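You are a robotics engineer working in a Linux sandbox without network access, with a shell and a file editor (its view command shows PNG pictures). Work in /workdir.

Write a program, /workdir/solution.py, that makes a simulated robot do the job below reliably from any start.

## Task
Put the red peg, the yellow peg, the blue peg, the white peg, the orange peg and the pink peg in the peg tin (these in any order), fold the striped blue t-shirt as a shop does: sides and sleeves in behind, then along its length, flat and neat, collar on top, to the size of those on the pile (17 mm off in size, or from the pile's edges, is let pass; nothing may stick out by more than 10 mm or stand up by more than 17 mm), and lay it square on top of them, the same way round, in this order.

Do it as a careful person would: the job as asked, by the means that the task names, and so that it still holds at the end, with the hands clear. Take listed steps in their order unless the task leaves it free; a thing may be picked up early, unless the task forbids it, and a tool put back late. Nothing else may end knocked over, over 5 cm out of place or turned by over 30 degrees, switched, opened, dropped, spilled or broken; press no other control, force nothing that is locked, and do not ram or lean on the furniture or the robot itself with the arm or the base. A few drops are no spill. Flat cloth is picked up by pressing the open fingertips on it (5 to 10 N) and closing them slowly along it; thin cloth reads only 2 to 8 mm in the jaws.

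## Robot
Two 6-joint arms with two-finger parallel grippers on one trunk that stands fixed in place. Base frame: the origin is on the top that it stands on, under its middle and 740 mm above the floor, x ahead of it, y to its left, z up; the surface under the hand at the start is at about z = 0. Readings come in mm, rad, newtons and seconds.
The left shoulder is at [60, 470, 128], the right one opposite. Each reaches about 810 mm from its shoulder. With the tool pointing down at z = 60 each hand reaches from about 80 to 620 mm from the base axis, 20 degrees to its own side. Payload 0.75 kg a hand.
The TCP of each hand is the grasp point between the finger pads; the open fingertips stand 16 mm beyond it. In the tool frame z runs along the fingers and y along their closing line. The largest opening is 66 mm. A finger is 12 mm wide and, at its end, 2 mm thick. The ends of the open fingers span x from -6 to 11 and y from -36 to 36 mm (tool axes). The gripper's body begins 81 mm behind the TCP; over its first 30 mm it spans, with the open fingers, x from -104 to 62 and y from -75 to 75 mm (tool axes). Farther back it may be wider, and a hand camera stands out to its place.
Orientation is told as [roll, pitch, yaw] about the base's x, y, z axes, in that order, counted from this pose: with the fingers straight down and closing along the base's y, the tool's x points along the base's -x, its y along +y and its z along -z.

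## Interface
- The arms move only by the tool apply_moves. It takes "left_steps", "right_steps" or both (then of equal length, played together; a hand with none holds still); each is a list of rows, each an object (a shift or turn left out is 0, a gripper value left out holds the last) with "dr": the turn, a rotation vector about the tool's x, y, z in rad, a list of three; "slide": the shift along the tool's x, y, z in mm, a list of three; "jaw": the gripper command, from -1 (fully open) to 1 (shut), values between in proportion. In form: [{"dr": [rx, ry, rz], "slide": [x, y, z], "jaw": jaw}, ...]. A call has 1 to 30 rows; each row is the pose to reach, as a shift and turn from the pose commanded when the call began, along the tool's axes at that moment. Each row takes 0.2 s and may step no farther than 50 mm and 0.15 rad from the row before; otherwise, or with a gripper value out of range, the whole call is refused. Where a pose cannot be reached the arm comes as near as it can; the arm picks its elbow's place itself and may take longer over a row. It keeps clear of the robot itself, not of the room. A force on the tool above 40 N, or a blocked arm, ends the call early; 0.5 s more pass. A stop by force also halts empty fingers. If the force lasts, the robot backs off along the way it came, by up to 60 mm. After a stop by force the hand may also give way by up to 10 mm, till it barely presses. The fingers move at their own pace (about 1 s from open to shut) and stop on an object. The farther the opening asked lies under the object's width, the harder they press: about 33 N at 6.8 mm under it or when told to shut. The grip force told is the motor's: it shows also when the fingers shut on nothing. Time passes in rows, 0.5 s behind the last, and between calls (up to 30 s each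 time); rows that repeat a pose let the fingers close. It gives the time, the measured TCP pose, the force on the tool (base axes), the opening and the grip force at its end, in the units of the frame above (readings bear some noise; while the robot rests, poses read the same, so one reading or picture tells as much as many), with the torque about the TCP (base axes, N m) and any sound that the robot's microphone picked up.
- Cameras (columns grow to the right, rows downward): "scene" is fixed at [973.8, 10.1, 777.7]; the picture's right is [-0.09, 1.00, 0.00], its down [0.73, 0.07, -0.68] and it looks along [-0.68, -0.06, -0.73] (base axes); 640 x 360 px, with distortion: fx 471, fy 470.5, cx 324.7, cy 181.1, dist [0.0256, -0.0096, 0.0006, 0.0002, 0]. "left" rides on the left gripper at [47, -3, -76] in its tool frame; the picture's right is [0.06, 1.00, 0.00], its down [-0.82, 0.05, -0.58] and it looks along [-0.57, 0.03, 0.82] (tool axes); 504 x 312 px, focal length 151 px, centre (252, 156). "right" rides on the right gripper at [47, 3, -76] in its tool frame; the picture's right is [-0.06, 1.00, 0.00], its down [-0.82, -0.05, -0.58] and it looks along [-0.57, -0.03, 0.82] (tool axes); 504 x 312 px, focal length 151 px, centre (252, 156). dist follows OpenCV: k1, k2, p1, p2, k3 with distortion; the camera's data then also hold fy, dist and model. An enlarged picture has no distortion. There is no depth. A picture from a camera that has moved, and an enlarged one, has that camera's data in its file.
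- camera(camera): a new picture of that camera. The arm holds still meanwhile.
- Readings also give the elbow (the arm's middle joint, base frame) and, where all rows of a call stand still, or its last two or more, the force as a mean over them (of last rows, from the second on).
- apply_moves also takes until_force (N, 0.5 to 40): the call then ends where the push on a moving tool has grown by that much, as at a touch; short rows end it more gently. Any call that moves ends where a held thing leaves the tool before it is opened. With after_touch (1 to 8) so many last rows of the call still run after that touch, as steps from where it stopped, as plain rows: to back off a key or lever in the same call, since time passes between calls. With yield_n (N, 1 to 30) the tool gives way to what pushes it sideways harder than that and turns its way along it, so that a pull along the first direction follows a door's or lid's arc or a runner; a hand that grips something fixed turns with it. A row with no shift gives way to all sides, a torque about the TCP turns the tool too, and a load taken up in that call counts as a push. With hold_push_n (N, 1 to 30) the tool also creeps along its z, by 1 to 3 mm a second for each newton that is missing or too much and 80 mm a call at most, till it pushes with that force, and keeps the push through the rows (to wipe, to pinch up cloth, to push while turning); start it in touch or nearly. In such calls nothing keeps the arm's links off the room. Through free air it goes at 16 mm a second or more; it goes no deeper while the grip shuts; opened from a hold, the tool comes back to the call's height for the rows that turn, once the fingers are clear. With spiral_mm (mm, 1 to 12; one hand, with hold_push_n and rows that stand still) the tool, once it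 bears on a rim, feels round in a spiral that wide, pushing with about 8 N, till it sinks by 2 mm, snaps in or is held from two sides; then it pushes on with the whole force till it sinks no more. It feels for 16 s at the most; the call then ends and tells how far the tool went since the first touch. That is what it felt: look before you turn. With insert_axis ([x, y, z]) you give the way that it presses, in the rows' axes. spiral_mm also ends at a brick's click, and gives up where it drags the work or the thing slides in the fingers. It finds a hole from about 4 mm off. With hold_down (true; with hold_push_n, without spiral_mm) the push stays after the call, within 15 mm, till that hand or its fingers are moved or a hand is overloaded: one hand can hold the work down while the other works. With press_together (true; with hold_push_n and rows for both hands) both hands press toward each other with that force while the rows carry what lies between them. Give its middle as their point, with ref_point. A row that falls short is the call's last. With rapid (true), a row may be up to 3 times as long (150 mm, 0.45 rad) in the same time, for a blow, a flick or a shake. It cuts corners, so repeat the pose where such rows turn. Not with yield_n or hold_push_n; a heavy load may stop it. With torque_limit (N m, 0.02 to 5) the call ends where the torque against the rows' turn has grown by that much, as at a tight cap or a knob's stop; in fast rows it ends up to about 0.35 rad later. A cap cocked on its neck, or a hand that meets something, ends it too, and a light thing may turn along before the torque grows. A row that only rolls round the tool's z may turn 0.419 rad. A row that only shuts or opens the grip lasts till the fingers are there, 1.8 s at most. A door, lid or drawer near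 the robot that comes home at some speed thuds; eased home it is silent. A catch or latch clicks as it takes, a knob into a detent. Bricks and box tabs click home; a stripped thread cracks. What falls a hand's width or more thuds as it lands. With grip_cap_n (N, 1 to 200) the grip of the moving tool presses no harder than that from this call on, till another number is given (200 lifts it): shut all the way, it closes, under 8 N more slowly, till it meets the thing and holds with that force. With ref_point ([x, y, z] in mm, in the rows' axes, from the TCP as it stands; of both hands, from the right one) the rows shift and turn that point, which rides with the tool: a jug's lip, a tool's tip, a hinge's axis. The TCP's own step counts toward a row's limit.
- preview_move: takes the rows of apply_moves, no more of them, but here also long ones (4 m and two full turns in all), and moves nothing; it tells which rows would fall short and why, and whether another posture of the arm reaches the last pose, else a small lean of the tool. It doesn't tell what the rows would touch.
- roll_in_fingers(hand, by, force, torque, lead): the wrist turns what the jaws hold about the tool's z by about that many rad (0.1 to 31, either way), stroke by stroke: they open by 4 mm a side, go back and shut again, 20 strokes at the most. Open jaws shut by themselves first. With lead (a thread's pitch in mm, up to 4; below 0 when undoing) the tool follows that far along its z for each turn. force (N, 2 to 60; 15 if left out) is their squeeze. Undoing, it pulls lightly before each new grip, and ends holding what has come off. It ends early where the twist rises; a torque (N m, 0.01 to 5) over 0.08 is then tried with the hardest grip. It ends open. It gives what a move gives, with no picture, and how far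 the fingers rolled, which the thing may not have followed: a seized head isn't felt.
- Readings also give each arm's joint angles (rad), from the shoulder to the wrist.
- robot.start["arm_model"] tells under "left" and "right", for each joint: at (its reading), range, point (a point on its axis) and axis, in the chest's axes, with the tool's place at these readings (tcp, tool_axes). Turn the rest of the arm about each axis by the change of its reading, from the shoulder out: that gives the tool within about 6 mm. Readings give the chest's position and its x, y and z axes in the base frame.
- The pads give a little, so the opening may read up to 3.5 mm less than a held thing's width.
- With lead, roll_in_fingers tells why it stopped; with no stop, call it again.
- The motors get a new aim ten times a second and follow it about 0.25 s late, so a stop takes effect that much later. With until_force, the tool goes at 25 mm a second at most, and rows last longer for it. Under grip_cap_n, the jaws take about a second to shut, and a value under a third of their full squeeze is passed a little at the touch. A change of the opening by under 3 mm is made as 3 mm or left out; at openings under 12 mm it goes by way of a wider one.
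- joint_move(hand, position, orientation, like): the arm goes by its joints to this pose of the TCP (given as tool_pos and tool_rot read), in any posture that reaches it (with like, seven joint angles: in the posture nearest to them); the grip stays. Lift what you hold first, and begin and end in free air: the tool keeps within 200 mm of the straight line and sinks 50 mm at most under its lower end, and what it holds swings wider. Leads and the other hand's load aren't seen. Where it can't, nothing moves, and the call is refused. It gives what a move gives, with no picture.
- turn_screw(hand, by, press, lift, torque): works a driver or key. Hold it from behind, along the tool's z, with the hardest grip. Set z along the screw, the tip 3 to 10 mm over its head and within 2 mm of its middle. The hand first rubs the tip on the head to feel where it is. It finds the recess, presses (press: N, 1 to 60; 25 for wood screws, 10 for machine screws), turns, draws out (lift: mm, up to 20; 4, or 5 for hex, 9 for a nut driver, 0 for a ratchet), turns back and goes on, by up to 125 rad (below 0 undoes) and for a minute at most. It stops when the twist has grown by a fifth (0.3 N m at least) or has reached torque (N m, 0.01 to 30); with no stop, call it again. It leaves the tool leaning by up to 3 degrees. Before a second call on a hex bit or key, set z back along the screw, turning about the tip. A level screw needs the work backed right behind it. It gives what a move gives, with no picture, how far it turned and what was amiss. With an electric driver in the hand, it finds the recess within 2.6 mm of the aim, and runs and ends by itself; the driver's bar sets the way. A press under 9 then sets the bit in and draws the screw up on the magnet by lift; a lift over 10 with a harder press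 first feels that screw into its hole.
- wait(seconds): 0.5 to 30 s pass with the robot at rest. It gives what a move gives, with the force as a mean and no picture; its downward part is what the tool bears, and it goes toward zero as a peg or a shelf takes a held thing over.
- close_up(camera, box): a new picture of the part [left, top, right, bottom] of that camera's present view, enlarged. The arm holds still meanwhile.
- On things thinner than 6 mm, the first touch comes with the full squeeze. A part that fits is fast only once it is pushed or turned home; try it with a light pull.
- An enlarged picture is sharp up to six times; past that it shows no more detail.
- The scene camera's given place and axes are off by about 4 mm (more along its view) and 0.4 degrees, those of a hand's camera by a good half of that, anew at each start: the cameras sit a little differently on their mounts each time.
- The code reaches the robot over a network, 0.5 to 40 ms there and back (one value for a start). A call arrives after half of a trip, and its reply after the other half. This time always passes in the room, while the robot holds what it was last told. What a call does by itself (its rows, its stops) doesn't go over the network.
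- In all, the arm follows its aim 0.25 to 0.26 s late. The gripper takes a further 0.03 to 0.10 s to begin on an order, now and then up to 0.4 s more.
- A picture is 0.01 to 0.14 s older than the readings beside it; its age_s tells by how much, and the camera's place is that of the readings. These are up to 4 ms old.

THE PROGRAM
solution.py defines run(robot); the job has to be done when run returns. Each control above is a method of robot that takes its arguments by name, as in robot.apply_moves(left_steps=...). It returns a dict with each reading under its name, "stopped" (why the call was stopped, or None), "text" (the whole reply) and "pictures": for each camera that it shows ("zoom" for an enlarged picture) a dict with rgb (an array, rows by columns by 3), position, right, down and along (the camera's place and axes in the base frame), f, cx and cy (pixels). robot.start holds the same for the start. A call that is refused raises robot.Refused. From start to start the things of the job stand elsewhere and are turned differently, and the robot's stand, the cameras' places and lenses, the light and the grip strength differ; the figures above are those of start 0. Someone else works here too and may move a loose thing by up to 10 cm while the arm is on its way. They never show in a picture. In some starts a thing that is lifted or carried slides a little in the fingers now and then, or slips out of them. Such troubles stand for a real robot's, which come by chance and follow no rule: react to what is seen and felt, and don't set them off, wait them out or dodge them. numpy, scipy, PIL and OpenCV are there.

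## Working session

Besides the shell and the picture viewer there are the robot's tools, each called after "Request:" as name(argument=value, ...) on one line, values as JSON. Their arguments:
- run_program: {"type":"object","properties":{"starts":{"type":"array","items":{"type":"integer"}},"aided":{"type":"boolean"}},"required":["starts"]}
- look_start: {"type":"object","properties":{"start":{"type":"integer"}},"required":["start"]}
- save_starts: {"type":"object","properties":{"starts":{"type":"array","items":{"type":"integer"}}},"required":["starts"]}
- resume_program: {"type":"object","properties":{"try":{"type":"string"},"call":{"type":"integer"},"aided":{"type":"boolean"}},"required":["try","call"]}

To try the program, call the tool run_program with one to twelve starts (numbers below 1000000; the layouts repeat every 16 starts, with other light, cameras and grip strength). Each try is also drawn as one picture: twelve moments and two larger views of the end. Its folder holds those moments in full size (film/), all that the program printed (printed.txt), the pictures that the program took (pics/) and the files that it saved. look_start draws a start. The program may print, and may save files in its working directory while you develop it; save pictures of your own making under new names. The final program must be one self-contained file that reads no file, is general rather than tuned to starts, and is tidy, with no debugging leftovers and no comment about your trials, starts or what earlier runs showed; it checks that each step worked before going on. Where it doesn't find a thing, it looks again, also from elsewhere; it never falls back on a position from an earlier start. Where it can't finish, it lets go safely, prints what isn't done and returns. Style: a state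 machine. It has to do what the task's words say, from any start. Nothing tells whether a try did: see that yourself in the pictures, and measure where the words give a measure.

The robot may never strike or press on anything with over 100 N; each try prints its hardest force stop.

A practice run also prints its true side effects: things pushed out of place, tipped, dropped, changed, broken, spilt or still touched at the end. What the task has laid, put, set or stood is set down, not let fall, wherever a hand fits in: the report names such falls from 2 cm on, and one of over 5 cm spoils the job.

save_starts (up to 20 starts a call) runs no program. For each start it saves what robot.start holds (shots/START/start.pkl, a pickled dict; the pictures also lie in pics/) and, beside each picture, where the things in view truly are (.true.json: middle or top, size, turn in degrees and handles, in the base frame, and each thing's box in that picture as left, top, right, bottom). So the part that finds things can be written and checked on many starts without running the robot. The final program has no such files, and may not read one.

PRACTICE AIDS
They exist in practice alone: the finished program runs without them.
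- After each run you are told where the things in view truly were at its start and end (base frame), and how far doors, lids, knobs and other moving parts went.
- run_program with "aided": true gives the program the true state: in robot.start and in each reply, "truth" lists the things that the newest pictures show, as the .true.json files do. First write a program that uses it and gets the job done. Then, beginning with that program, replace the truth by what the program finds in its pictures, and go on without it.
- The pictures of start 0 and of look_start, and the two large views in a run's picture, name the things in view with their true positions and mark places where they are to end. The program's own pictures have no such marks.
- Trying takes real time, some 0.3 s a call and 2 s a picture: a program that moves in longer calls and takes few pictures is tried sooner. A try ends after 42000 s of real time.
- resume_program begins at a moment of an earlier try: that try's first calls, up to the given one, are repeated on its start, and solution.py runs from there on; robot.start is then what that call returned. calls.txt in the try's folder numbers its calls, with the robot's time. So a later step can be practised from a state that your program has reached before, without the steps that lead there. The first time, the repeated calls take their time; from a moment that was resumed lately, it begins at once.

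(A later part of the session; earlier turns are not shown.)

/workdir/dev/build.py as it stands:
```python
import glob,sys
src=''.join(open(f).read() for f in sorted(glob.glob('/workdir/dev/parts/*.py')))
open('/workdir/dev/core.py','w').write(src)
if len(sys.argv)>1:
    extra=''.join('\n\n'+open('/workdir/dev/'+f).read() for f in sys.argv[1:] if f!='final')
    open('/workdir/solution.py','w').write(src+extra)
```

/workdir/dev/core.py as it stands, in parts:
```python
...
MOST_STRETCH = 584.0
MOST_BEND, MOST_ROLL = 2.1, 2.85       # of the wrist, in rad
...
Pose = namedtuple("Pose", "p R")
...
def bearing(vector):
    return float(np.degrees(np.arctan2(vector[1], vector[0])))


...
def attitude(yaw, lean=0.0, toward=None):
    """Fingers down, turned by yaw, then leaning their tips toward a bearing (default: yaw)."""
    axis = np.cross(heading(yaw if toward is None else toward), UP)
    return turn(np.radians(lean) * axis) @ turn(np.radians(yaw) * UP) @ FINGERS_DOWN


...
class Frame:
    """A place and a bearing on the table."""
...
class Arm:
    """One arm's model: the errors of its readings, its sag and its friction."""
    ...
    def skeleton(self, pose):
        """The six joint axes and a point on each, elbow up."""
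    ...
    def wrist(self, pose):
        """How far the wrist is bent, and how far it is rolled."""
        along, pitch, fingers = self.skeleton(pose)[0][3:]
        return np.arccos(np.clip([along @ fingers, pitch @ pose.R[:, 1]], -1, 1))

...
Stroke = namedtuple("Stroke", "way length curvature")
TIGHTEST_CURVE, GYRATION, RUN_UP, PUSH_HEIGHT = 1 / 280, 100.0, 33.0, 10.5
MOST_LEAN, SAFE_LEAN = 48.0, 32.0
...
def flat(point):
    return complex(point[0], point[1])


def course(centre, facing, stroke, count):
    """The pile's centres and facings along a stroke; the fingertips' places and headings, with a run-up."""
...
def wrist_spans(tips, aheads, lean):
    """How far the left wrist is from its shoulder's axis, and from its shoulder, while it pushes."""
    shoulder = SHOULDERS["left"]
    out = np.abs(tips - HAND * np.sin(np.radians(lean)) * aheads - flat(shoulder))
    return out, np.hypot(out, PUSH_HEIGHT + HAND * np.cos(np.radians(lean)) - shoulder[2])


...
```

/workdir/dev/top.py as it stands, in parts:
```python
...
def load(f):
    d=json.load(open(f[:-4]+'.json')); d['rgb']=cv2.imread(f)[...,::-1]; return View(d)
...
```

```bash
cd /workdir/runs && ls -d 021_* && for s in 11 1 9 3 13; do echo "== $s"; ls 021_start$s | head -30; grep -v '^\s*$' 021_start$s/printed.txt | cut -c1-220 | head -70; done | head -300; cat /workdir/dev/spy.py; tail -40 /workdir/solution.py
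```

```text
021_start0
021_start1
021_start10
021_start11
021_start13
021_start15
021_start2
021_start3
021_start4
021_start5
021_start7
021_start9
== 11
calls.txt
check_packet.pkl
fetch_pile.pkl
film
film.png
fold_onto_pile.pkl
fold_sides.pkl
log.txt
packet.side
packet.top
pics
printed.txt
return_pile.pkl
solution.py
v001.view
v002.view
v003.view
v004.view
v005.view
v006.view
v007.view
v008.view
v009.view
v010.view
v011.view
v012.view
v013.view
v014.view
v015.view
v016.view
pick_peg: the white peg was not caught
return_pile: a move was stopped: stopped in row 30 (left hand): the force on the tool passed its limit at 40 N (the readings are from after the stop); the commanded pose is now the measured one
Done.
== 1
calls.txt
check_packet.pkl
fetch_pile.pkl
film
film.png
fold_onto_pile.pkl
fold_sides.pkl
log.txt
packet.side
packet.top
pics
printed.txt
return_pile.pkl
solution.py
v001.view
v002.view
v003.view
v004.view
v005.view
v006.view
v007.view
v008.view
v009.view
v010.view
v011.view
v012.view
v013.view
v014.view
v015.view
v016.view
pick_peg: the blue peg was not caught
Done.
== 9
calls.txt
check_packet.pkl
fetch_pile.pkl
film
film.png
fold_onto_pile.pkl
fold_sides.pkl
log.txt
packet.side
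packet.top
pics
printed.txt
return_pile.pkl
solution.py
v001.view
v002.view
v003.view
v004.view
v005.view
v006.view
v007.view
v008.view
v009.view
v010.view
v011.view
v012.view
v013.view
v014.view
v015.view
v016.view
pick_peg: the orange peg was not caught
Done.
== 3
calls.txt
check_packet.pkl
fetch_pile.pkl
film
film.png
fold_onto_pile.pkl
fold_sides.pkl
log.txt
packet.side
packet.top
pics
printed.txt
return_pile.pkl
solution.py
v001.view
v002.view
v003.view
v004.view
v005.view
v006.view
v007.view
v008.view
v009.view
v010.view
v011.view
v012.view
v013.view
v014.view
v015.view
v016.view
pick_peg: the red peg was not caught
Done.
== 13
calls.txt
check_packet.pkl
fetch_pile.pkl
film
film.png
fold_onto_pile.pkl
fold_sides.pkl
log.txt
packet.side
packet.top
pics
printed.txt
return_pile.pkl
solution.py
v001.view
v002.view
v003.view
v004.view
v005.view
v006.view
v007.view
v008.view
v009.view
v010.view
v011.view
v012.view
v013.view
v014.view
v015.view
v016.view
return_pile: a hand fell short of its goal
Done.
"""the real job, with logging and extra pictures"""
from harness import *
import core,functools
def tap(name,show=repr):
    f=getattr(core,name)
    def g(*a,**k):
        r=f(*a,**k); log('   ',name,show(r)); return r
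    setattr(core,name,g)
def after(name,fn):
    f=getattr(core,name)
    def g(*a,**k):
        r=f(*a,**k); fn(*a); return r
    setattr(core,name,g)
def taps():
    for n in ('find_peg','find_tin','find_pile','find_loaded_pile','locate_open_shirt'): tap(n,F)
    tap('held_offset'); tap('measure_packet',str); tap('measure_strip',lambda s:f'{F(s.frame)} {s.length} {s.width}'); tap('calibrate',lambda r:f'{F(r[0])} {np.array(r[1])}')
    tap('plan_strokes',lambda p:[(s.way,round(s.length),round(np.degrees(s.curvature*s.length))) for s in p]); tap('push_pile',F)
    after('come_down',lambda rig,side,*a:state(rig,'    down',[side])); after('pinch',lambda rig,*a:state(rig,'    shut')); after('lay_strip',lambda rig,*a:state(rig,'    laid'))
    after('follow',lambda rig,*a:state(rig,'    foll'))
    core.print=lambda *a:(log('PRINT',*a),print(*a))
def inspect(job,name,side=False):
    rig,pile=job.rig,job.pile
    rig.travel('left',viewpoint(job.left,pile.point(0,0,60),370,pile.yaw-90))
    pickle.dump((zoomed(rig,'left',pile,150,130,60),pile),open(name+'.top','wb')); snap(rig,pile.point(0,0,50),190,name)
    if side:
        rig.go({'right':[Pose(pile.point(0,-250,150),attitude(pile.yaw+90,50)),Pose(pile.point(0,-250,85),attitude(pile.yaw+90,68))]},pace=45)
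        pickle.dump((rig.look('right',(152,70,352,190)),pile),open(name+'.side','wb')); rig.go({'right':[Pose(pile.point(0,-280,170),attitude(pile.yaw+80,40))]},pace=45)
def spied(robot,hooks={}):
    taps(); job=Job(robot); job.rig.cam=robot.start['pictures']['scene']; record(job.rig)
    for name in ('find_shirt','check_tin','find_pegs','pick_peg','stow_peg','fold_sides','check_strip','fetch_pile','fold_onto_pile','check_packet','return_pile'):
        def wrap_(name,f):
            @functools.wraps(f)
            def g():
                log(name,job.rig.reply['clock'],f'rt={time.time()-T0:.0f}')
                if name in ('fold_sides','fetch_pile','fold_onto_pile','check_packet','return_pile'):
                    pickle.dump((job.rig.arms,job.rig.cam,{k:v for k,v in vars(job).items() if not callable(v) and k not in('rig','left','right')}),open(f'{name}.pkl','wb'))
                if name in hooks: hooks[name](job)
                return f()
            return g
        setattr(job,name,wrap_(name,getattr(job,name)))
    return job
def restored(robot,fn,hooks={}):
    job=spied(robot,hooks); job.rig.arms,job.rig.cam,d=pickle.load(open(fn,'rb')); vars(job).update(d); job.right,job.left=job.rig.arms['right'],job.rig.arms['left']; return job
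def cloth_job(robot,hooks={}):
    """the job from fold_sides on, with the cached calibration"""
    job=spied(robot,hooks); rig=job.rig; (o,y),vals=pickle.load(open(f'/workdir/dev/cache/{number()%16}.pkl','rb')); job.shirt=Frame(o,y)
    for a,v in zip(rig.arms.values(),vals): a.offsets,a.shift,a.mount=v
    for s in rig.arms: rig.arms[s].goal=rig.pose(s)
    job.park('left','right'); t=things(rig,'scene')['peg tin']; job.tin=Frame(t['centre'],t['yaw']+90); job.done('put the pegs')
    real=job.fold_sides; job.find_shirt=functools.wraps(job.find_shirt)(lambda:real)
    if DRY:
        core.locate_open_shirt=lambda v:job.shirt; core.measure_strip=lambda v,p:Strip(p,430,176); core.measure_packet=lambda *a:np.zeros(4); job.pile=Frame((390,590),0); job.sight_pile=lambda:None
    return job
def rel(rig,f,tag,c=None,half=200):
    """the truth of the shirt in a frame, with a scene zoom"""
    v=View(rig.cam); c=f.point(0,0,130) if c is None else c; uv=v.project(c); w=min(half*16/9*v.focal[0]/((c-v.position)@v.axes[:,2]),320); h=w*9/16
    u=np.clip(uv[0],w,640-w); vv=np.clip(uv[1],h,360-h); r=rig.robot.close_up(camera='scene',box=[int(u-w),int(vv-h),int(u+w),int(vv+h)])
    for t in r.get('truth') or []:
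        if 'striped' in t['name']:
            L=lambda p:[*np.round(f.local(p)).astype(int).tolist(),int(p[2])]
            log('  R',tag,'top',t['top_z'],'own',[L(p) for p in t['own_corners']],'neck',L(t['neck']),'cor',[L(p)[:2] for p in t['corners']])
import sys; sys.path.insert(0,'/workdir/dev')
from spy import *
STARTS=[2,7,11,15,0,10,5,1,9,13,4,3]
@guarded
def run(robot):
    k=STARTS.index(number())%3
    hang,end=[(0,0),(2,2),(-2,2)][k]
    core.LIFTING=tuple(h._replace(spread=h.spread+hang*(i>0)) for i,h in enumerate(core.LIFTING))
    core.LAYING=tuple(h._replace(spread=h.spread+(hang if i<4 else end)) for i,h in enumerate(core.LAYING))
    core.LEAVING=tuple(h._replace(spread=h.spread+end) for h in core.LEAVING)
    def look(job):
        if job.loaded and not os.path.exists('packet.top'): inspect(job,'packet',True); rel(job.rig,job.pile,'packet')
    job=spied(robot,{'return_pile':look}); job.run(); alltruth(job.rig,'end')
```

```bash
cd /workdir/runs && for s in 11 1 9 3; do echo "== $s"; grep -B9 -A9 'PRINT pick_peg' 021_start$s/log.txt | cut -c1-200; done; for s in 11 13; do echo "== $s"; sed -n '/^return_pile/,$p' 021_start$s/log.txt | cut -c1-200; done
```

```text
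== 11
stow_peg 102.4 rt=352
   view 24 right None
    find_tin (294,-234,151)
    held_offset 3.0
    down t=109.9 rt=384 r p=[ 304.6 -245.1   10.1] e=[ 0.2 -2.1  0.6] er=[-0.3  0.   0.2] F=[-0.1  1.3  3.8] w=14.1
pick_peg 112.6 rt=395
   view 25 right None
    find_peg (507,-156,96)
    down t=118.8 rt=412 r p=[ 508.3 -156.4   13.6] e=[ 1.4 -0.5  9.6] er=[ 0.3 -0.2  0.2] F=[ 5.3  4.1 15.5] w=42.6
PRINT pick_peg: the white peg was not caught
find_pegs 122.7 rt=427
   view 26 scene None
   view 27 scene [  0.  138.6 383.3 360. ]
    find_peg (550,-113,79)
    find_peg (509,-196,97)
pick_peg 124.8 rt=437
   view 28 right None
    find_peg (515,-201,97)
    down t=131.1 rt=461 r p=[ 515.1 -201.8    2.4] e=[-0.4 -0.4 -1.6] er=[-0.1  0.4  0.1] F=[2.6 0.8 3.2] w=41.9
== 1
stow_peg 66.2 rt=232
   view 20 right None
    find_tin (212,-227,26)
    held_offset 2.0
    down t=73.4 rt=263 r p=[ 251.5 -211.7    9.1] e=[ 0.4 -1.1 -0.4] er=[-0.3  0.1  0.2] F=[-0.3  0.6  3. ] w=14.7
pick_peg 75.7 rt=271
   view 21 right None
    find_peg (499,-311,96)
    down t=81.3 rt=292 r p=[ 499.3 -311.6    3.3] e=[ 0.3 -0.6 -0.7] er=[-0.4  0.4  0.1] F=[0.8 0.8 3.1] w=41.8
PRINT pick_peg: the blue peg was not caught
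find_pegs 85.2 rt=305
   view 22 scene None
   view 23 scene [ 37.  118.7 434.2 360. ]
    find_peg (428,-315,93)
    find_peg (563,-271,43)
    find_peg (485,-56,68)
    find_peg (459,-204,85)
pick_peg 86.8 rt=316
   view 24 right None
== 9
    find_peg (636,-275,95)
    find_peg (585,-64,94)
check_tin 35.5 rt=124
   view 16 right None
    find_tin (248,-208,12)
pick_peg 38.1 rt=132
   view 17 right None
    find_peg (394,-258,105)
    down t=43.6 rt=149 r p=[ 392.7 -258.1    3.5] e=[-0.9  0.1 -0.5] er=[0.  0.3 0.2] F=[-0.2  1.6  4.4] w=42.0
PRINT pick_peg: the orange peg was not caught
find_pegs 47.2 rt=159
   view 18 scene None
   view 19 scene [136.2  86.2 432.5 360. ]
    find_peg (426,-151,81)
    find_peg (579,-334,105)
    find_peg (468,-236,102)
    find_peg (570,-211,107)
    find_peg (636,-275,95)
    find_peg (586,-64,94)
== 3
stow_peg 63.2 rt=232
   view 20 right None
    find_tin (286,-213,36)
    held_offset 6.0
    down t=70.6 rt=262 r p=[ 322.1 -194.5    8.9] e=[-1.  -1.3 -0.6] er=[-0.2  0.1  0.5] F=[0.8 1.9 3.1] w=15.0
pick_peg 72.9 rt=270
   view 21 right None
    find_peg (569,-245,104)
    down t=78.8 rt=287 r p=[ 568.3 -245.5    3. ] e=[-0.3 -0.5 -1. ] er=[-0.   0.4 -0.2] F=[ 3.1 -0.3  3.4] w=42.0
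PRINT pick_peg: the red peg was not caught
find_pegs 82.6 rt=299
   view 22 scene None
   view 23 scene [ 82.9 114.5 408.6 360. ]
    find_peg (513,-240,-77)
    find_peg (580,-89,78)
    find_peg (525,-84,102)
    find_peg (437,-28,81)
pick_peg 84.7 rt=307
   view 24 right None
== 11
return_pile 245.5 rt=2295
   view 40 left None
   view 41 left [168.6   0.  341.1 139.7]
  T packet top 79.0 open 0.27 own [[189, 208, 51], [181, 263, 49], [245, 228, 53], [249, 299, 60]] neck [178.0, 242.0, 51.0] c [287.0, 241.0, 57.0] cor [[372, 150], [374, 331], [185, 334], [175, 159]]
   view 42 right (152, 70, 352, 190)
  R packet top 79.0 own [[-89, -32, 51], [-98, 23, 49], [-34, -11, 53], [-30, 60, 60]] neck [-101, 2, 51] cor [[94, -88], [94, 93], [-95, 94], [-103, -81]]
   view 43 left None
    find_loaded_pile (279,236,-2)
    plan_strokes [(90, 368, -5)]
PRINT return_pile: a move was stopped: stopped in row 30 (left hand): the force on the tool passed its limit at 40 N (the readings are from after the stop); the commanded pose is now the measured one
return_pile 267.5 rt=2500
   view 44 left None
    find_loaded_pile None
   view 45 left None
    find_loaded_pile (328,556,-16)
   view 46 left None
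    find_loaded_pile (326,555,-15)
    plan_strokes [(90, 49, 7), (180, 23, 2)]
    push_pile (336,603,-8)
   view 47 left None
    find_loaded_pile (337,603,-13)
    plan_strokes [(180, 25, 5)]
    push_pile (312,608,-8)
   view 48 left None
    find_loaded_pile (319,606,-12)
    plan_strokes []
PRINT Done.
  P end folded cream t-shirt [314.0, 612.0, 31.0] 80.0
  P end folded red t-shirt [302.0, 615.0, 10.0] 79.0
  T end top 79.0 open 0.27 own [[223, 593, 51], [224, 649, 49], [281, 604, 53], [296, 673, 60]] neck [217.0, 628.0, 51.0] c [324.0, 610.0, 57.0] cor [[425, 685], [239, 717], [201, 546], [395, 507]] 
== 13
return_pile 233.9 rt=2118
   view 37 left None
   view 38 left [170.2   0.  341.5 139.7]
  T packet top 80.0 open 0.27 own [[217, 227, 56], [204, 260, 49], [230, 206, 56], [257, 314, 55]] neck [174.0, 255.0, 51.0] c [295.0, 246.0, 56.0] cor [[392, 323], [194, 345], [183, 169], [386, 162]]
   view 39 right (152, 70, 352, 190)
  R packet top 80.0 own [[-74, -23, 56], [-87, 10, 49], [-60, -44, 56], [-35, 65, 55]] neck [-117, 4, 51] cor [[100, 76], [-98, 95], [-107, -81], [96, -85]]
   view 40 left None
    find_loaded_pile (288,255,-4)
    plan_strokes [(0, 143, -9), (90, 343, 29)]
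PRINT return_pile: a hand fell short of its goal
return_pile 249.6 rt=2178
   view 41 left None
    find_loaded_pile (289,255,-5)
    plan_strokes [(0, 138, -3), (90, 133, 1), (90, 204, 25)]
    push_pile (426,240,-8)
   view 42 left None
    find_loaded_pile (428,236,-2)
    plan_strokes [(90, 62, -10), (90, 279, 31)]
    push_pile (436,298,-13)
   view 43 left None
    find_loaded_pile (440,306,-18)
    plan_strokes [(90, 272, 39)]
    push_pile (430,573,22)
   view 44 left None
    find_loaded_pile (425,584,17)
    plan_strokes [(-90, 10, 0)]
    push_pile (428,574,18)
   view 45 left None
    find_loaded_pile (426,585,17)
    plan_strokes [(-90, 11, 0)]
    push_pile (429,574,18)
   view 46 left None
    find_loaded_pile (425,584,17)
PRINT Done.
  P end folded cream t-shirt [427.0, 574.0, 31.0] 109.0
  P end folded red t-shirt [423.0, 567.0, 10.0] 109.0
  T end top 79.0 open 0.27 own [[368, 534, 57], [344, 560, 49], [387, 519, 56], [374, 629, 54]] neck [319.0, 544.0, 45.0] c [434.0, 579.0, 55.0] cor [[550, 533], [497, 687], [304, 636], [358, 465]] 
```

```bash
cd /workdir/runs && tail -22 021_start11/calls.txt | cut -c1-400; echo; grep -n "" 021_start13/calls.txt | tail -36 | cut -c1-300 | head -14; ls 021_start11/film 021_start11/pics | tail -70 | tr '\n' ' '
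```

```text
180 255.3 s joint_move
181 255.3 s camera
182 259.2 s joint_move
183 265.9 s apply_moves
184 267.5 s apply_moves
185 268.2 s joint_move
186 271.2 s joint_move
187 271.3 s camera
188 273.3 s joint_move
189 273.3 s camera
190 274.4 s joint_move
191 274.5 s camera
192 279.0 s joint_move
193 283.4 s apply_moves
194 287.3 s joint_move
195 287.3 s camera
196 292.1 s joint_move
197 296.0 s apply_moves
198 300.4 s joint_move
199 300.4 s camera
200 301.7 s apply_moves
201 301.7 s camera

166:166 239.1 s apply_moves
167:167 239.1 s close_up
168:168 240.6 s apply_moves
169:169 240.6 s close_up
170:170 242.6 s joint_move
171:171 243.3 s joint_move
172:172 243.3 s camera
173:173 246.7 s joint_move
174:174 248.2 s apply_moves
175:175 249.6 s apply_moves
176:176 250.3 s joint_move
177:177 253.2 s joint_move
178:178 253.2 s camera
179:179 256.6 s joint_move
043_right.json 043_right.png 050_right.json 050_right.png 060_right.json 060_right.png 067_right.json 067_right.png 077_right.json 077_right.png 084_right.json 084_right.png 094_right.json 094_right.png 101_right.json 101_right.png 111_right.json 111_right.png 119_scene.json 119_scene.png 120_zoom.json 120_zoom.png 123_right.json 123_right.png 130_right.json 130_right.png 140_right.json 140_right.png 147_right.json 147_right.png 155_right.json 155_right.png 158_left.json 158_left.png 175_left.json 175_left.png 176_right.json 176_right.png 178_left.json 178_left.png 180_left.json 180_left.png 186_left.json 186_left.png 200_left.json 200_left.png 202_left.json 202_left.png 203_zoom.json 203_zoom.png 204_zoom.json 204_zoom.png 207_zoom.json 207_zoom.png 209_zoom.json 209_zoom.png 212_left.json 212_left.png 219_left.json 219_left.png 221_left.json 221_left.png 223_left.json 223_left.png 228_left.json 228_left.png 233_left.json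 233_left.png 235_scene.json 235_scene.png 
```

View /workdir/runs/021_start11/film.png

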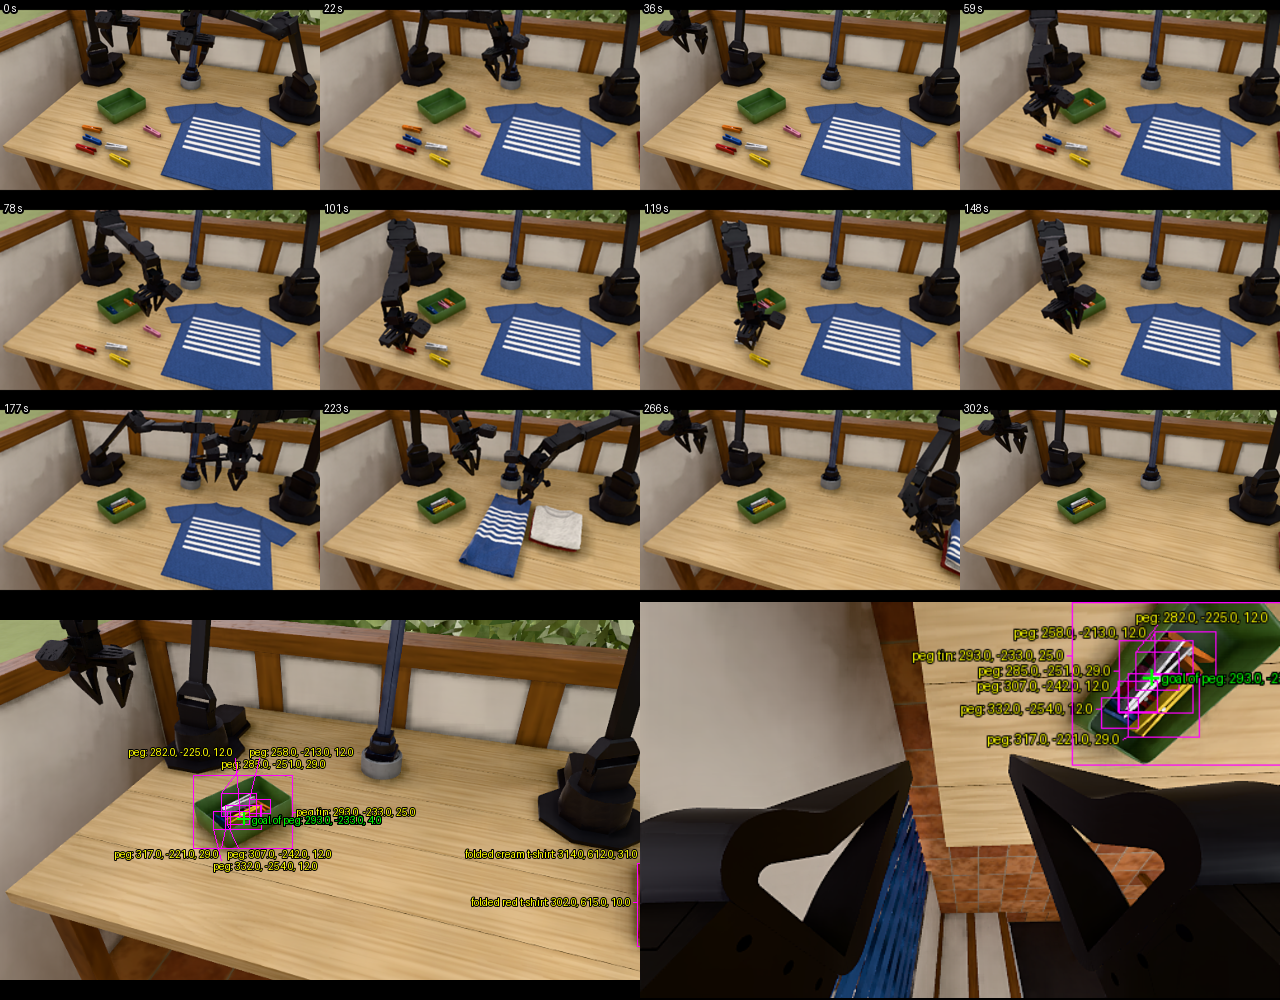

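```bash
cd /workdir/dev && ls ../runs/021_start11/film; cat dry2.py harness.py kin.py; python3 - <<'E'
import pickle,glob
f=sorted(glob.glob('/workdir/shots/*/start.pkl'))[0]
d=pickle.load(open(f,'rb'))
m=d['arm_model']['left']
print(m if not isinstance(m,dict) else {k:v for k,v in m.items()})
E
```

```text
00_0s.png
01_22s.png
02_36s.png
03_59s.png
04_78s.png
05_101s.png
06_119s.png
07_148s.png
08_177s.png
09_223s.png
10_266s.png
11_302s.png
"""reach check of the cloth moves on every layout, with the truth for pictures"""
import sys,os,tempfile,pickle
sys.argv=sys.argv[:1]; exec(open('/workdir/dev/dry.py').read())
from core import *
H=[(391,589,-7),(316,586,30),(396,592,19),(387,627,31),(362,616,11),(351,577,-27),(388,586,-24),(480,472,7),(370,608,20),(419,562,33),(408,571,8),(309,608,-6),(354,540,16),(423,569,18),(449,590,2),(307,586,-11)]
for n in range(16):
    f=Fake(n); job=Job(f); rig=job.rig
    job.shirt=Frame(*[(s.origin,s.yaw) for s in [Frame(*pickle.load(open(f'/workdir/dev/cache/{n}.pkl','rb'))[0])]][0])
    t=[t for t in f.truth if t['name']=='peg tin']; job.tin=Frame(t[0]['centre'],t[0]['yaw']+90) if t else Frame((200,-200),0)
    core.locate_open_shirt=lambda v:job.shirt; core.measure_strip=lambda v,p:Strip(p,430,176); core.measure_packet=lambda *a:np.zeros(4)
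    job.pile=Frame(H[n],H[n][2]); job.sight_pile=lambda:None
    pp=core.pinch; core.pinch=lambda rig,P,o:(print('  ',n,{s:(p.p.round().tolist(),round(np.degrees(np.arccos(min(1,-p.R[2,2])))),round(bearing(p.R[:,1])-90)) for s,p in P.items()}) if o==40 else 0,pp(rig,P,o))
    st=job.fold_sides
    while st: st=st()
    core.pinch=pp; print(n,job.to_do,round(f.t),job.strip.frame.origin)
import os,pickle,time,re,sys
sys.path.insert(0,'/workdir/dev')
from core import *
PAST_FINGERS=past_fingers(66)
np.set_printoptions(precision=1,suppress=True,linewidth=200)
T0=time.time()
def number(): return int(re.search(r'start(\d+)',os.getcwd()).group(1))
def log(*a):
    with open('log.txt','a') as f: print(*a,file=f)
def state(rig,tag,sides=('left','right')):
    for s in sides:
        p=rig.pose(s);g=rig.goal(s)
        log(f"{tag} t={rig.reply['clock']} rt={time.time()-T0:.0f} {s[0]} p={p.p} e={p.p-g.p} er={np.degrees(turn_between(g.R,p.R))} F={np.array(rig.reply[s+'_contact_force'])} w={rig.width(s)}")
def snap(rig,c=(340,100,60),half=380,tag=''):
    v=View(rig.cam); uv=v.project(np.array(c,float)); d=(np.array(c)-v.position)@v.axes[:,2]
    w=min(half*v.focal[0]/d,320);h=w*9/16
    u=np.clip(uv[0],w,640-w); vv=np.clip(uv[1],h,360-h)
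    r=rig.robot.close_up(camera='scene',box=[int(u-w),int(vv-h),int(u+w),int(vv+h)])
    truth(r,tag)
def truth(r,tag=''):
    for t in r.get('truth') or []:
        if 'striped' in t['name']: log('  T',tag,'top',t['top_z'],'open',t['lies_open'],'own',np.array(t['own_corners']).astype(int).tolist(),'neck',t['neck'],'c',t['centre'],'cor',np.array(t['corners'])[:,:2].astype(int).tolist(),{k:v for k,v in t.items() if k not in('name','box','centre','top_z','lies_open','own_corners','neck','corners')} or '')
def setup(robot):
    rig=Rig(robot); rig.cam=robot.start['pictures']['scene']; fn=f'/workdir/dev/cache/{number()%16}.pkl'
    if os.path.exists(fn):
        (o,y),vals=pickle.load(open(fn,'rb')); shirt=Frame(o,y)
        for a,v in zip(rig.arms.values(),vals): a.offsets,a.shift,a.mount=v
    else:
        park(rig); v=rig.picture('scene'); f,sc=find_open_shirt(v); f=frame_seen_from(f,v,register(v,*shirt_pattern(f))[0]); S=[]
        for s in rig.arms:
            S+=sight_shirt(rig,s,f); rig.jump(s,PARKED[s])
        shirt,m=calibrate(rig,S,f); log('cal',len(S),np.array(m),shirt.origin,shirt.yaw)
        pickle.dump(((shirt.origin,shirt.yaw),[(a.offsets,a.shift,a.mount) for a in rig.arms.values()]),open(fn,'wb'))
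    for a in rig.arms.values(): log('  ',np.degrees(a.offsets),a.shift,a.mount[:3])
    for s in rig.arms: rig.arms[s].goal=rig.pose(s)
    return rig,shirt
def keep(rig,name,extra=None):
    pickle.dump((rig.arms,rig.cam,extra),open(name+'.pkl','wb')); log('keep',name,'t',rig.reply['clock'])
def restore(robot,fn):
    rig=Rig(robot); rig.arms,rig.cam,extra=pickle.load(open(fn,'rb')); return rig,extra
def travel(rig,s,p): rig.travel(s,p)
def release(rig,sides,opening=66,dz=80):
    rig.play({s:[Step(rig.goal(s),opening)] for s in sides})
    rig.go({s:[raised(rig.goal(s),dz)] for s in sides},pace=20)
def park(rig):
    for s in rig.arms: travel(rig,s,PARKED[s])
def views(rig,poses,name=None):
    rig.go({s:[p,p] for s,p in poses.items()},pace=45)
    out=[]
    for s in poses:
        told=rig.picture(s); out.append(rig.arms[s].camera(rig.read(s),told))
    if name: pickle.dump(out,open(name+'.views','wb'))
    return out
import traceback
def guarded(f):
    def run(robot):
        try: f(robot)
        except Exception as e:
            log(traceback.format_exc()); print('EXC',repr(e)[:200])
    return run
def alltruth(rig,tag=''):
    r=rig.robot.camera(camera='scene')
    for t in r['truth']:
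        if 'folded' in t['name']: log('  P',tag,t['name'],t['centre'],t['yaw'])
    truth(r,tag)
def things(rig,*cams):
    out={}
    for c in cams:
        for t in rig.robot.camera(camera=c)['truth']: out[t['name']]=t
    return out
def shot(rig,side,pose,name):
    travel(rig,side,pose); r=rig.robot.camera(camera=side); v=rig.arms[side].camera(rig.read(side),View(r['pictures'][side]))
    pickle.dump((v,r.get('truth')),open(name+'.shot','wb')); return v,{t['name']:t for t in r.get('truth') or []}

DRY=os.getcwd().startswith('/tmp/tmp')
def zoomed(rig,side,frame,hu,hv,z):
    v=rig.look(side); q=v.project(np.array([frame.point(a,b,z) for a in(-hu,hu) for b in(-hv,hv)]))
    box=np.r_[np.maximum(q.min(0),0),np.minimum(q.max(0),(504,312))]
    return v if DRY else rig.look(side,box)
def record(rig):
    """logs every picture as a pickled view, with the truth"""
    n=[0]; pic=rig.picture
    def picture(cam,box=None):
        v=pic(cam,box); w=rig.arms[cam].camera(rig.read(cam),v) if cam in rig.arms else v
        n[0]+=1; pickle.dump((w,cam,box,rig.pose(cam) if cam in rig.arms else None),open(f'v{n[0]:03d}.view','wb')); log('   view',n[0],cam,box); return v
    rig.picture=picture
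def F(f): return f and f'({f.origin[0]:.0f},{f.origin[1]:.0f},{f.yaw:.0f})'
import numpy as np
from scipy.spatial.transform import Rotation as Rot
IDX=[0,1,3,4,5,6]
def chain(m,q):
    "axes, points, tcp, R in base frame"
    R=np.eye(3);t=np.zeros(3);ax=[];pt=[]
    for i in IDX:
        a=np.array(m['axis'][i]);a=a/np.linalg.norm(a);p=np.array(m['point'][i])
        ax.append(R@a);pt.append(R@p+t+[0,0,128])
        Ri=Rot.from_rotvec(a*(q[i]-m['at'][i])).as_matrix()
        t=t+R@(p-Ri@p);R=R@Ri
    return np.array(ax),np.array(pt),R@m['tcp']+t+[0,0,128],R@np.array(m['tool_axes']).T
{'at': [0.96395, 0.58067, 0.0, 0.80146, 0.00175, 1.78425, 0.95487], 'range': [[-3.05433, 3.05433], [-1.81514, 1.22173], [0.0, 0.0], [0.03491, 3.10669], [-3.05433, 3.05433], [-1.8326, 2.19911], [-3.05433, 3.05433]], 'point': [[60.0, 470.0, -48.0], [60.0, 470.0, 0.0], [60.0, 470.0, 0.0], [182.2, 293.9, 218.2], [294.3, 132.5, 255.7], [350.3, 51.8, 274.5], [348.7, 53.9, 169.7]], 'axis': [[0.0, 0.0, -1.0], [0.8215, 0.5702, 0.0], [0.0, 0.0, 0.0], [0.8215, 0.5702, 0.0], [-0.5601, 0.8069, -0.1876], [0.8217, 0.57, -0.0017], [0.0156, -0.0194, 0.9997]], 'slides': [False, False, False, False, False, False, False], 'tcp': [347.2, 55.7, 74.8], 'tool_axes': [[-0.9999, 0.0086, 0.0149], [0.0089, 0.9998, 0.0192], [-0.0148, 0.0194, -0.9997]]}
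```

View /workdir/runs/021_start11/film/10_266s.png

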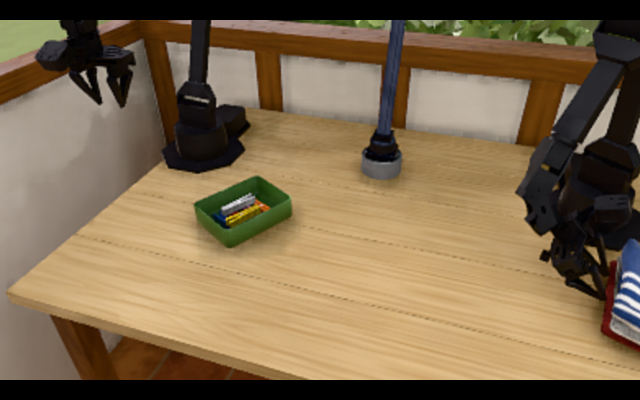

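```bash
cd /workdir/dev && python3 build.py && cat > t10.py <<'E'
from core import *
np.set_printoptions(precision=1,suppress=True,linewidth=200)
arm=Arm('left')
def show(pile,stroke):
    centres, facings, tips, aheads = course(flat(pile.origin), flat(pile.u), stroke, int(stroke.length / 16) + 2)
    lean = next((lean for lean in np.arange(MOST_LEAN, 0, -2.0) if wrist_spans(tips, aheads, lean)[1].max() < MOST_STRETCH), 0.0)
    for spin, lean in ((0.0, lean), (180.0, min(lean, SAFE_LEAN))):
        height = 7.0 + (PUSH_HEIGHT - 7.0) * lean / MOST_LEAN
        poses = [Pose(np.array([tip.real, tip.imag, height]), attitude(way + spin, lean, way)) for tip, way in zip(tips, np.angle(aheads, True))]
        if max(arm.wrist(pose)[1] for pose in poses) < MOST_ROLL: break
    print('lean',lean,'spin',spin,len(poses))
    for p in poses[::2]+poses[-1:]:
        ax,pv=arm.skeleton(p); w=pv[3]
        q4=np.degrees(np.arctan2(np.cross(ax[1],ax[4])@ax[3],ax[1]@ax[4]))
        print(p.p,'wrist',w,'out',round(np.linalg.norm((w-arm.shoulder)[:2])),'elbow',pv[2],'bend/roll',np.degrees(arm.wrist(p)),'q4',round(q4),'q1',round(bearing(w-arm.shoulder)))
show(Frame((279,236),-2),Stroke(90,368,np.radians(-5)/368))
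show(Frame((288,255),-4),Stroke(0,143,np.radians(-9)/143))
show(Frame((289,255),-5),Stroke(0,138,np.radians(-3)/138))
E
python3 t10.py
```

```text
lean 48.0 spin 0.0 26
[272.2 109.7  10.5] wrist [266.6 -50.8 155. ] out 560 elbow [162.4 211.8 256.2] bend/roll [114.5 155.5] q4 19 q1 -68
[273.6 158.   10.5] wrist [267.4  -2.4 155. ] out 516 elbow [161.7 238.3 299.8] bend/roll [105.2 156.6] q4 20 q1 -66
[274.2 188.7  10.5] wrist [266.9  28.3 155. ] out 488 elbow [160.7 254.9 320.8] bend/roll [100.3 156.8] q4 21 q1 -65
[275.  219.3  10.5] wrist [266.5  59.1 155. ] out 460 elbow [159.8 271.4 338.2] bend/roll [ 95.9 156.7] q4 22 q1 -63
[276.1 250.   10.5] wrist [266.4  89.8 155. ] out 433 elbow [158.8 287.9 353.1] bend/roll [ 91.8 156.6] q4 23 q1 -62
[277.4 280.7  10.5] wrist [266.5 120.5 155. ] out 406 elbow [157.9 304.4 365.9] bend/roll [ 88.1 156.2] q4 25 q1 -59
[278.9 311.3  10.5] wrist [266.9 151.3 155. ] out 380 elbow [156.8 320.8 376.9] bend/roll [ 84.5 155.8] q4 27 q1 -57
[280.6 342.   10.5] wrist [267.4 182.  155. ] out 355 elbow [155.7 337.1 386.4] bend/roll [ 81.  155.3] q4 29 q1 -54
[282.6 372.6  10.5] wrist [268.2 212.7 155. ] out 331 elbow [154.5 353.3 394.5] bend/roll [ 77.7 154.6] q4 32 q1 -51
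[284.8 403.2  10.5] wrist [269.2 243.5 155. ] out 308 elbow [153.  369.3 401.5] bend/roll [ 74.5 153.8] q4 35 q1 -47
[287.1 433.8  10.5] wrist [270.5 274.2 155. ] out 287 elbow [151.4 384.9 407.3] bend/roll [ 71.3 152.8] q4 39 q1 -43
[289.8 464.4  10.5] wrist [271.9 304.9 155. ] out 269 elbow [149.7 400.1 412. ] bend/roll [ 68.2 151.7] q4 43 q1 -38
[292.6 495.   10.5] wrist [273.6 335.6 155. ] out 252 elbow [147.8 414.7 415.8] bend/roll [ 64.9 150.4] q4 48 q1 -32
[294.1 510.2  10.5] wrist [274.6 350.9 155. ] out 245 elbow [147.  421.7 417.3] bend/roll [ 63.3 149.7] q4 50 q1 -29
lean 48.0 spin 0.0 11
[142.6 276.2  10.5] wrist [-17.5 287.4 155. ] out 198 elbow [ 32.9 406.2 425.9] bend/roll [ 60. 152.] q4 54 q1 -113
[191.7 274.6  10.5] wrist [ 31.8 288.6 155. ] out 184 elbow [ 50.9 411.5 428.1] bend/roll [ 54.  149.2] q4 66 q1 -99
[224.1 275.2  10.5] wrist [ 64.8 294.7 155. ] out 175 elbow [ 61.5 416.7 429.2] bend/roll [ 49.  147.8] q4 77 q1 -88
[256.5 274.6  10.5] wrist [ 98.  299.7 155. ] out 174 elbow [ 71.5 418.6 429.3] bend/roll [ 43.7 146.9] q4 88 q1 -77
[288.9 272.9  10.5] wrist [131.3 303.6 155. ] out 181 elbow [ 82.6 417.2 428.5] bend/roll [ 38.6 146.9] q4 100 q1 -67
[321.2 270.1  10.5] wrist [164.8 306.2 155. ] out 194 elbow [ 95.9 413.9 426.6] bend/roll [ 33.7 147.6] q4 111 q1 -57
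[321.2 270.1  10.5] wrist [164.8 306.2 155. ] out 194 elbow [ 95.9 413.9 426.6] bend/roll [ 33.7 147.6] q4 111 q1 -57
lean 48.0 spin 0.0 11
[143.4 271.5  10.5] wrist [-16.5 285.5 155. ] out 200 elbow [ 33.1 405.2 425.7] bend/roll [ 59.5 151.5] q4 55 q1 -113
[191.6 267.9  10.5] wrist [ 31.8 282.9 155. ] out 189 elbow [ 50.6 407.6 427.3] bend/roll [ 53.9 148.7] q4 67 q1 -99
[222.3 266.2  10.5] wrist [ 62.7 283.  155. ] out 187 elbow [ 60.9 408.5 427.6] bend/roll [ 49.9 147.1] q4 75 q1 -89
[253.  264.2  10.5] wrist [ 93.5 282.8 155. ] out 190 elbow [ 71.2 407.3 427.2] bend/roll [ 45.8 145.7] q4 83 q1 -80
[283.6 261.7  10.5] wrist [124.4 282.2 155. ] out 199 elbow [ 82.5 404.4 425.9] bend/roll [ 41.8 144.6] q4 91 q1 -71
[314.2 258.9  10.5] wrist [155.3 281.3 155. ] out 211 elbow [ 95.1 400.4 423.8] bend/roll [ 38.  143.6] q4 98 q1 -63
[314.2 258.9  10.5] wrist [155.3 281.3 155. ] out 211 elbow [ 95.1 400.4 423.8] bend/roll [ 38.  143.6] q4 98 q1 -63
```

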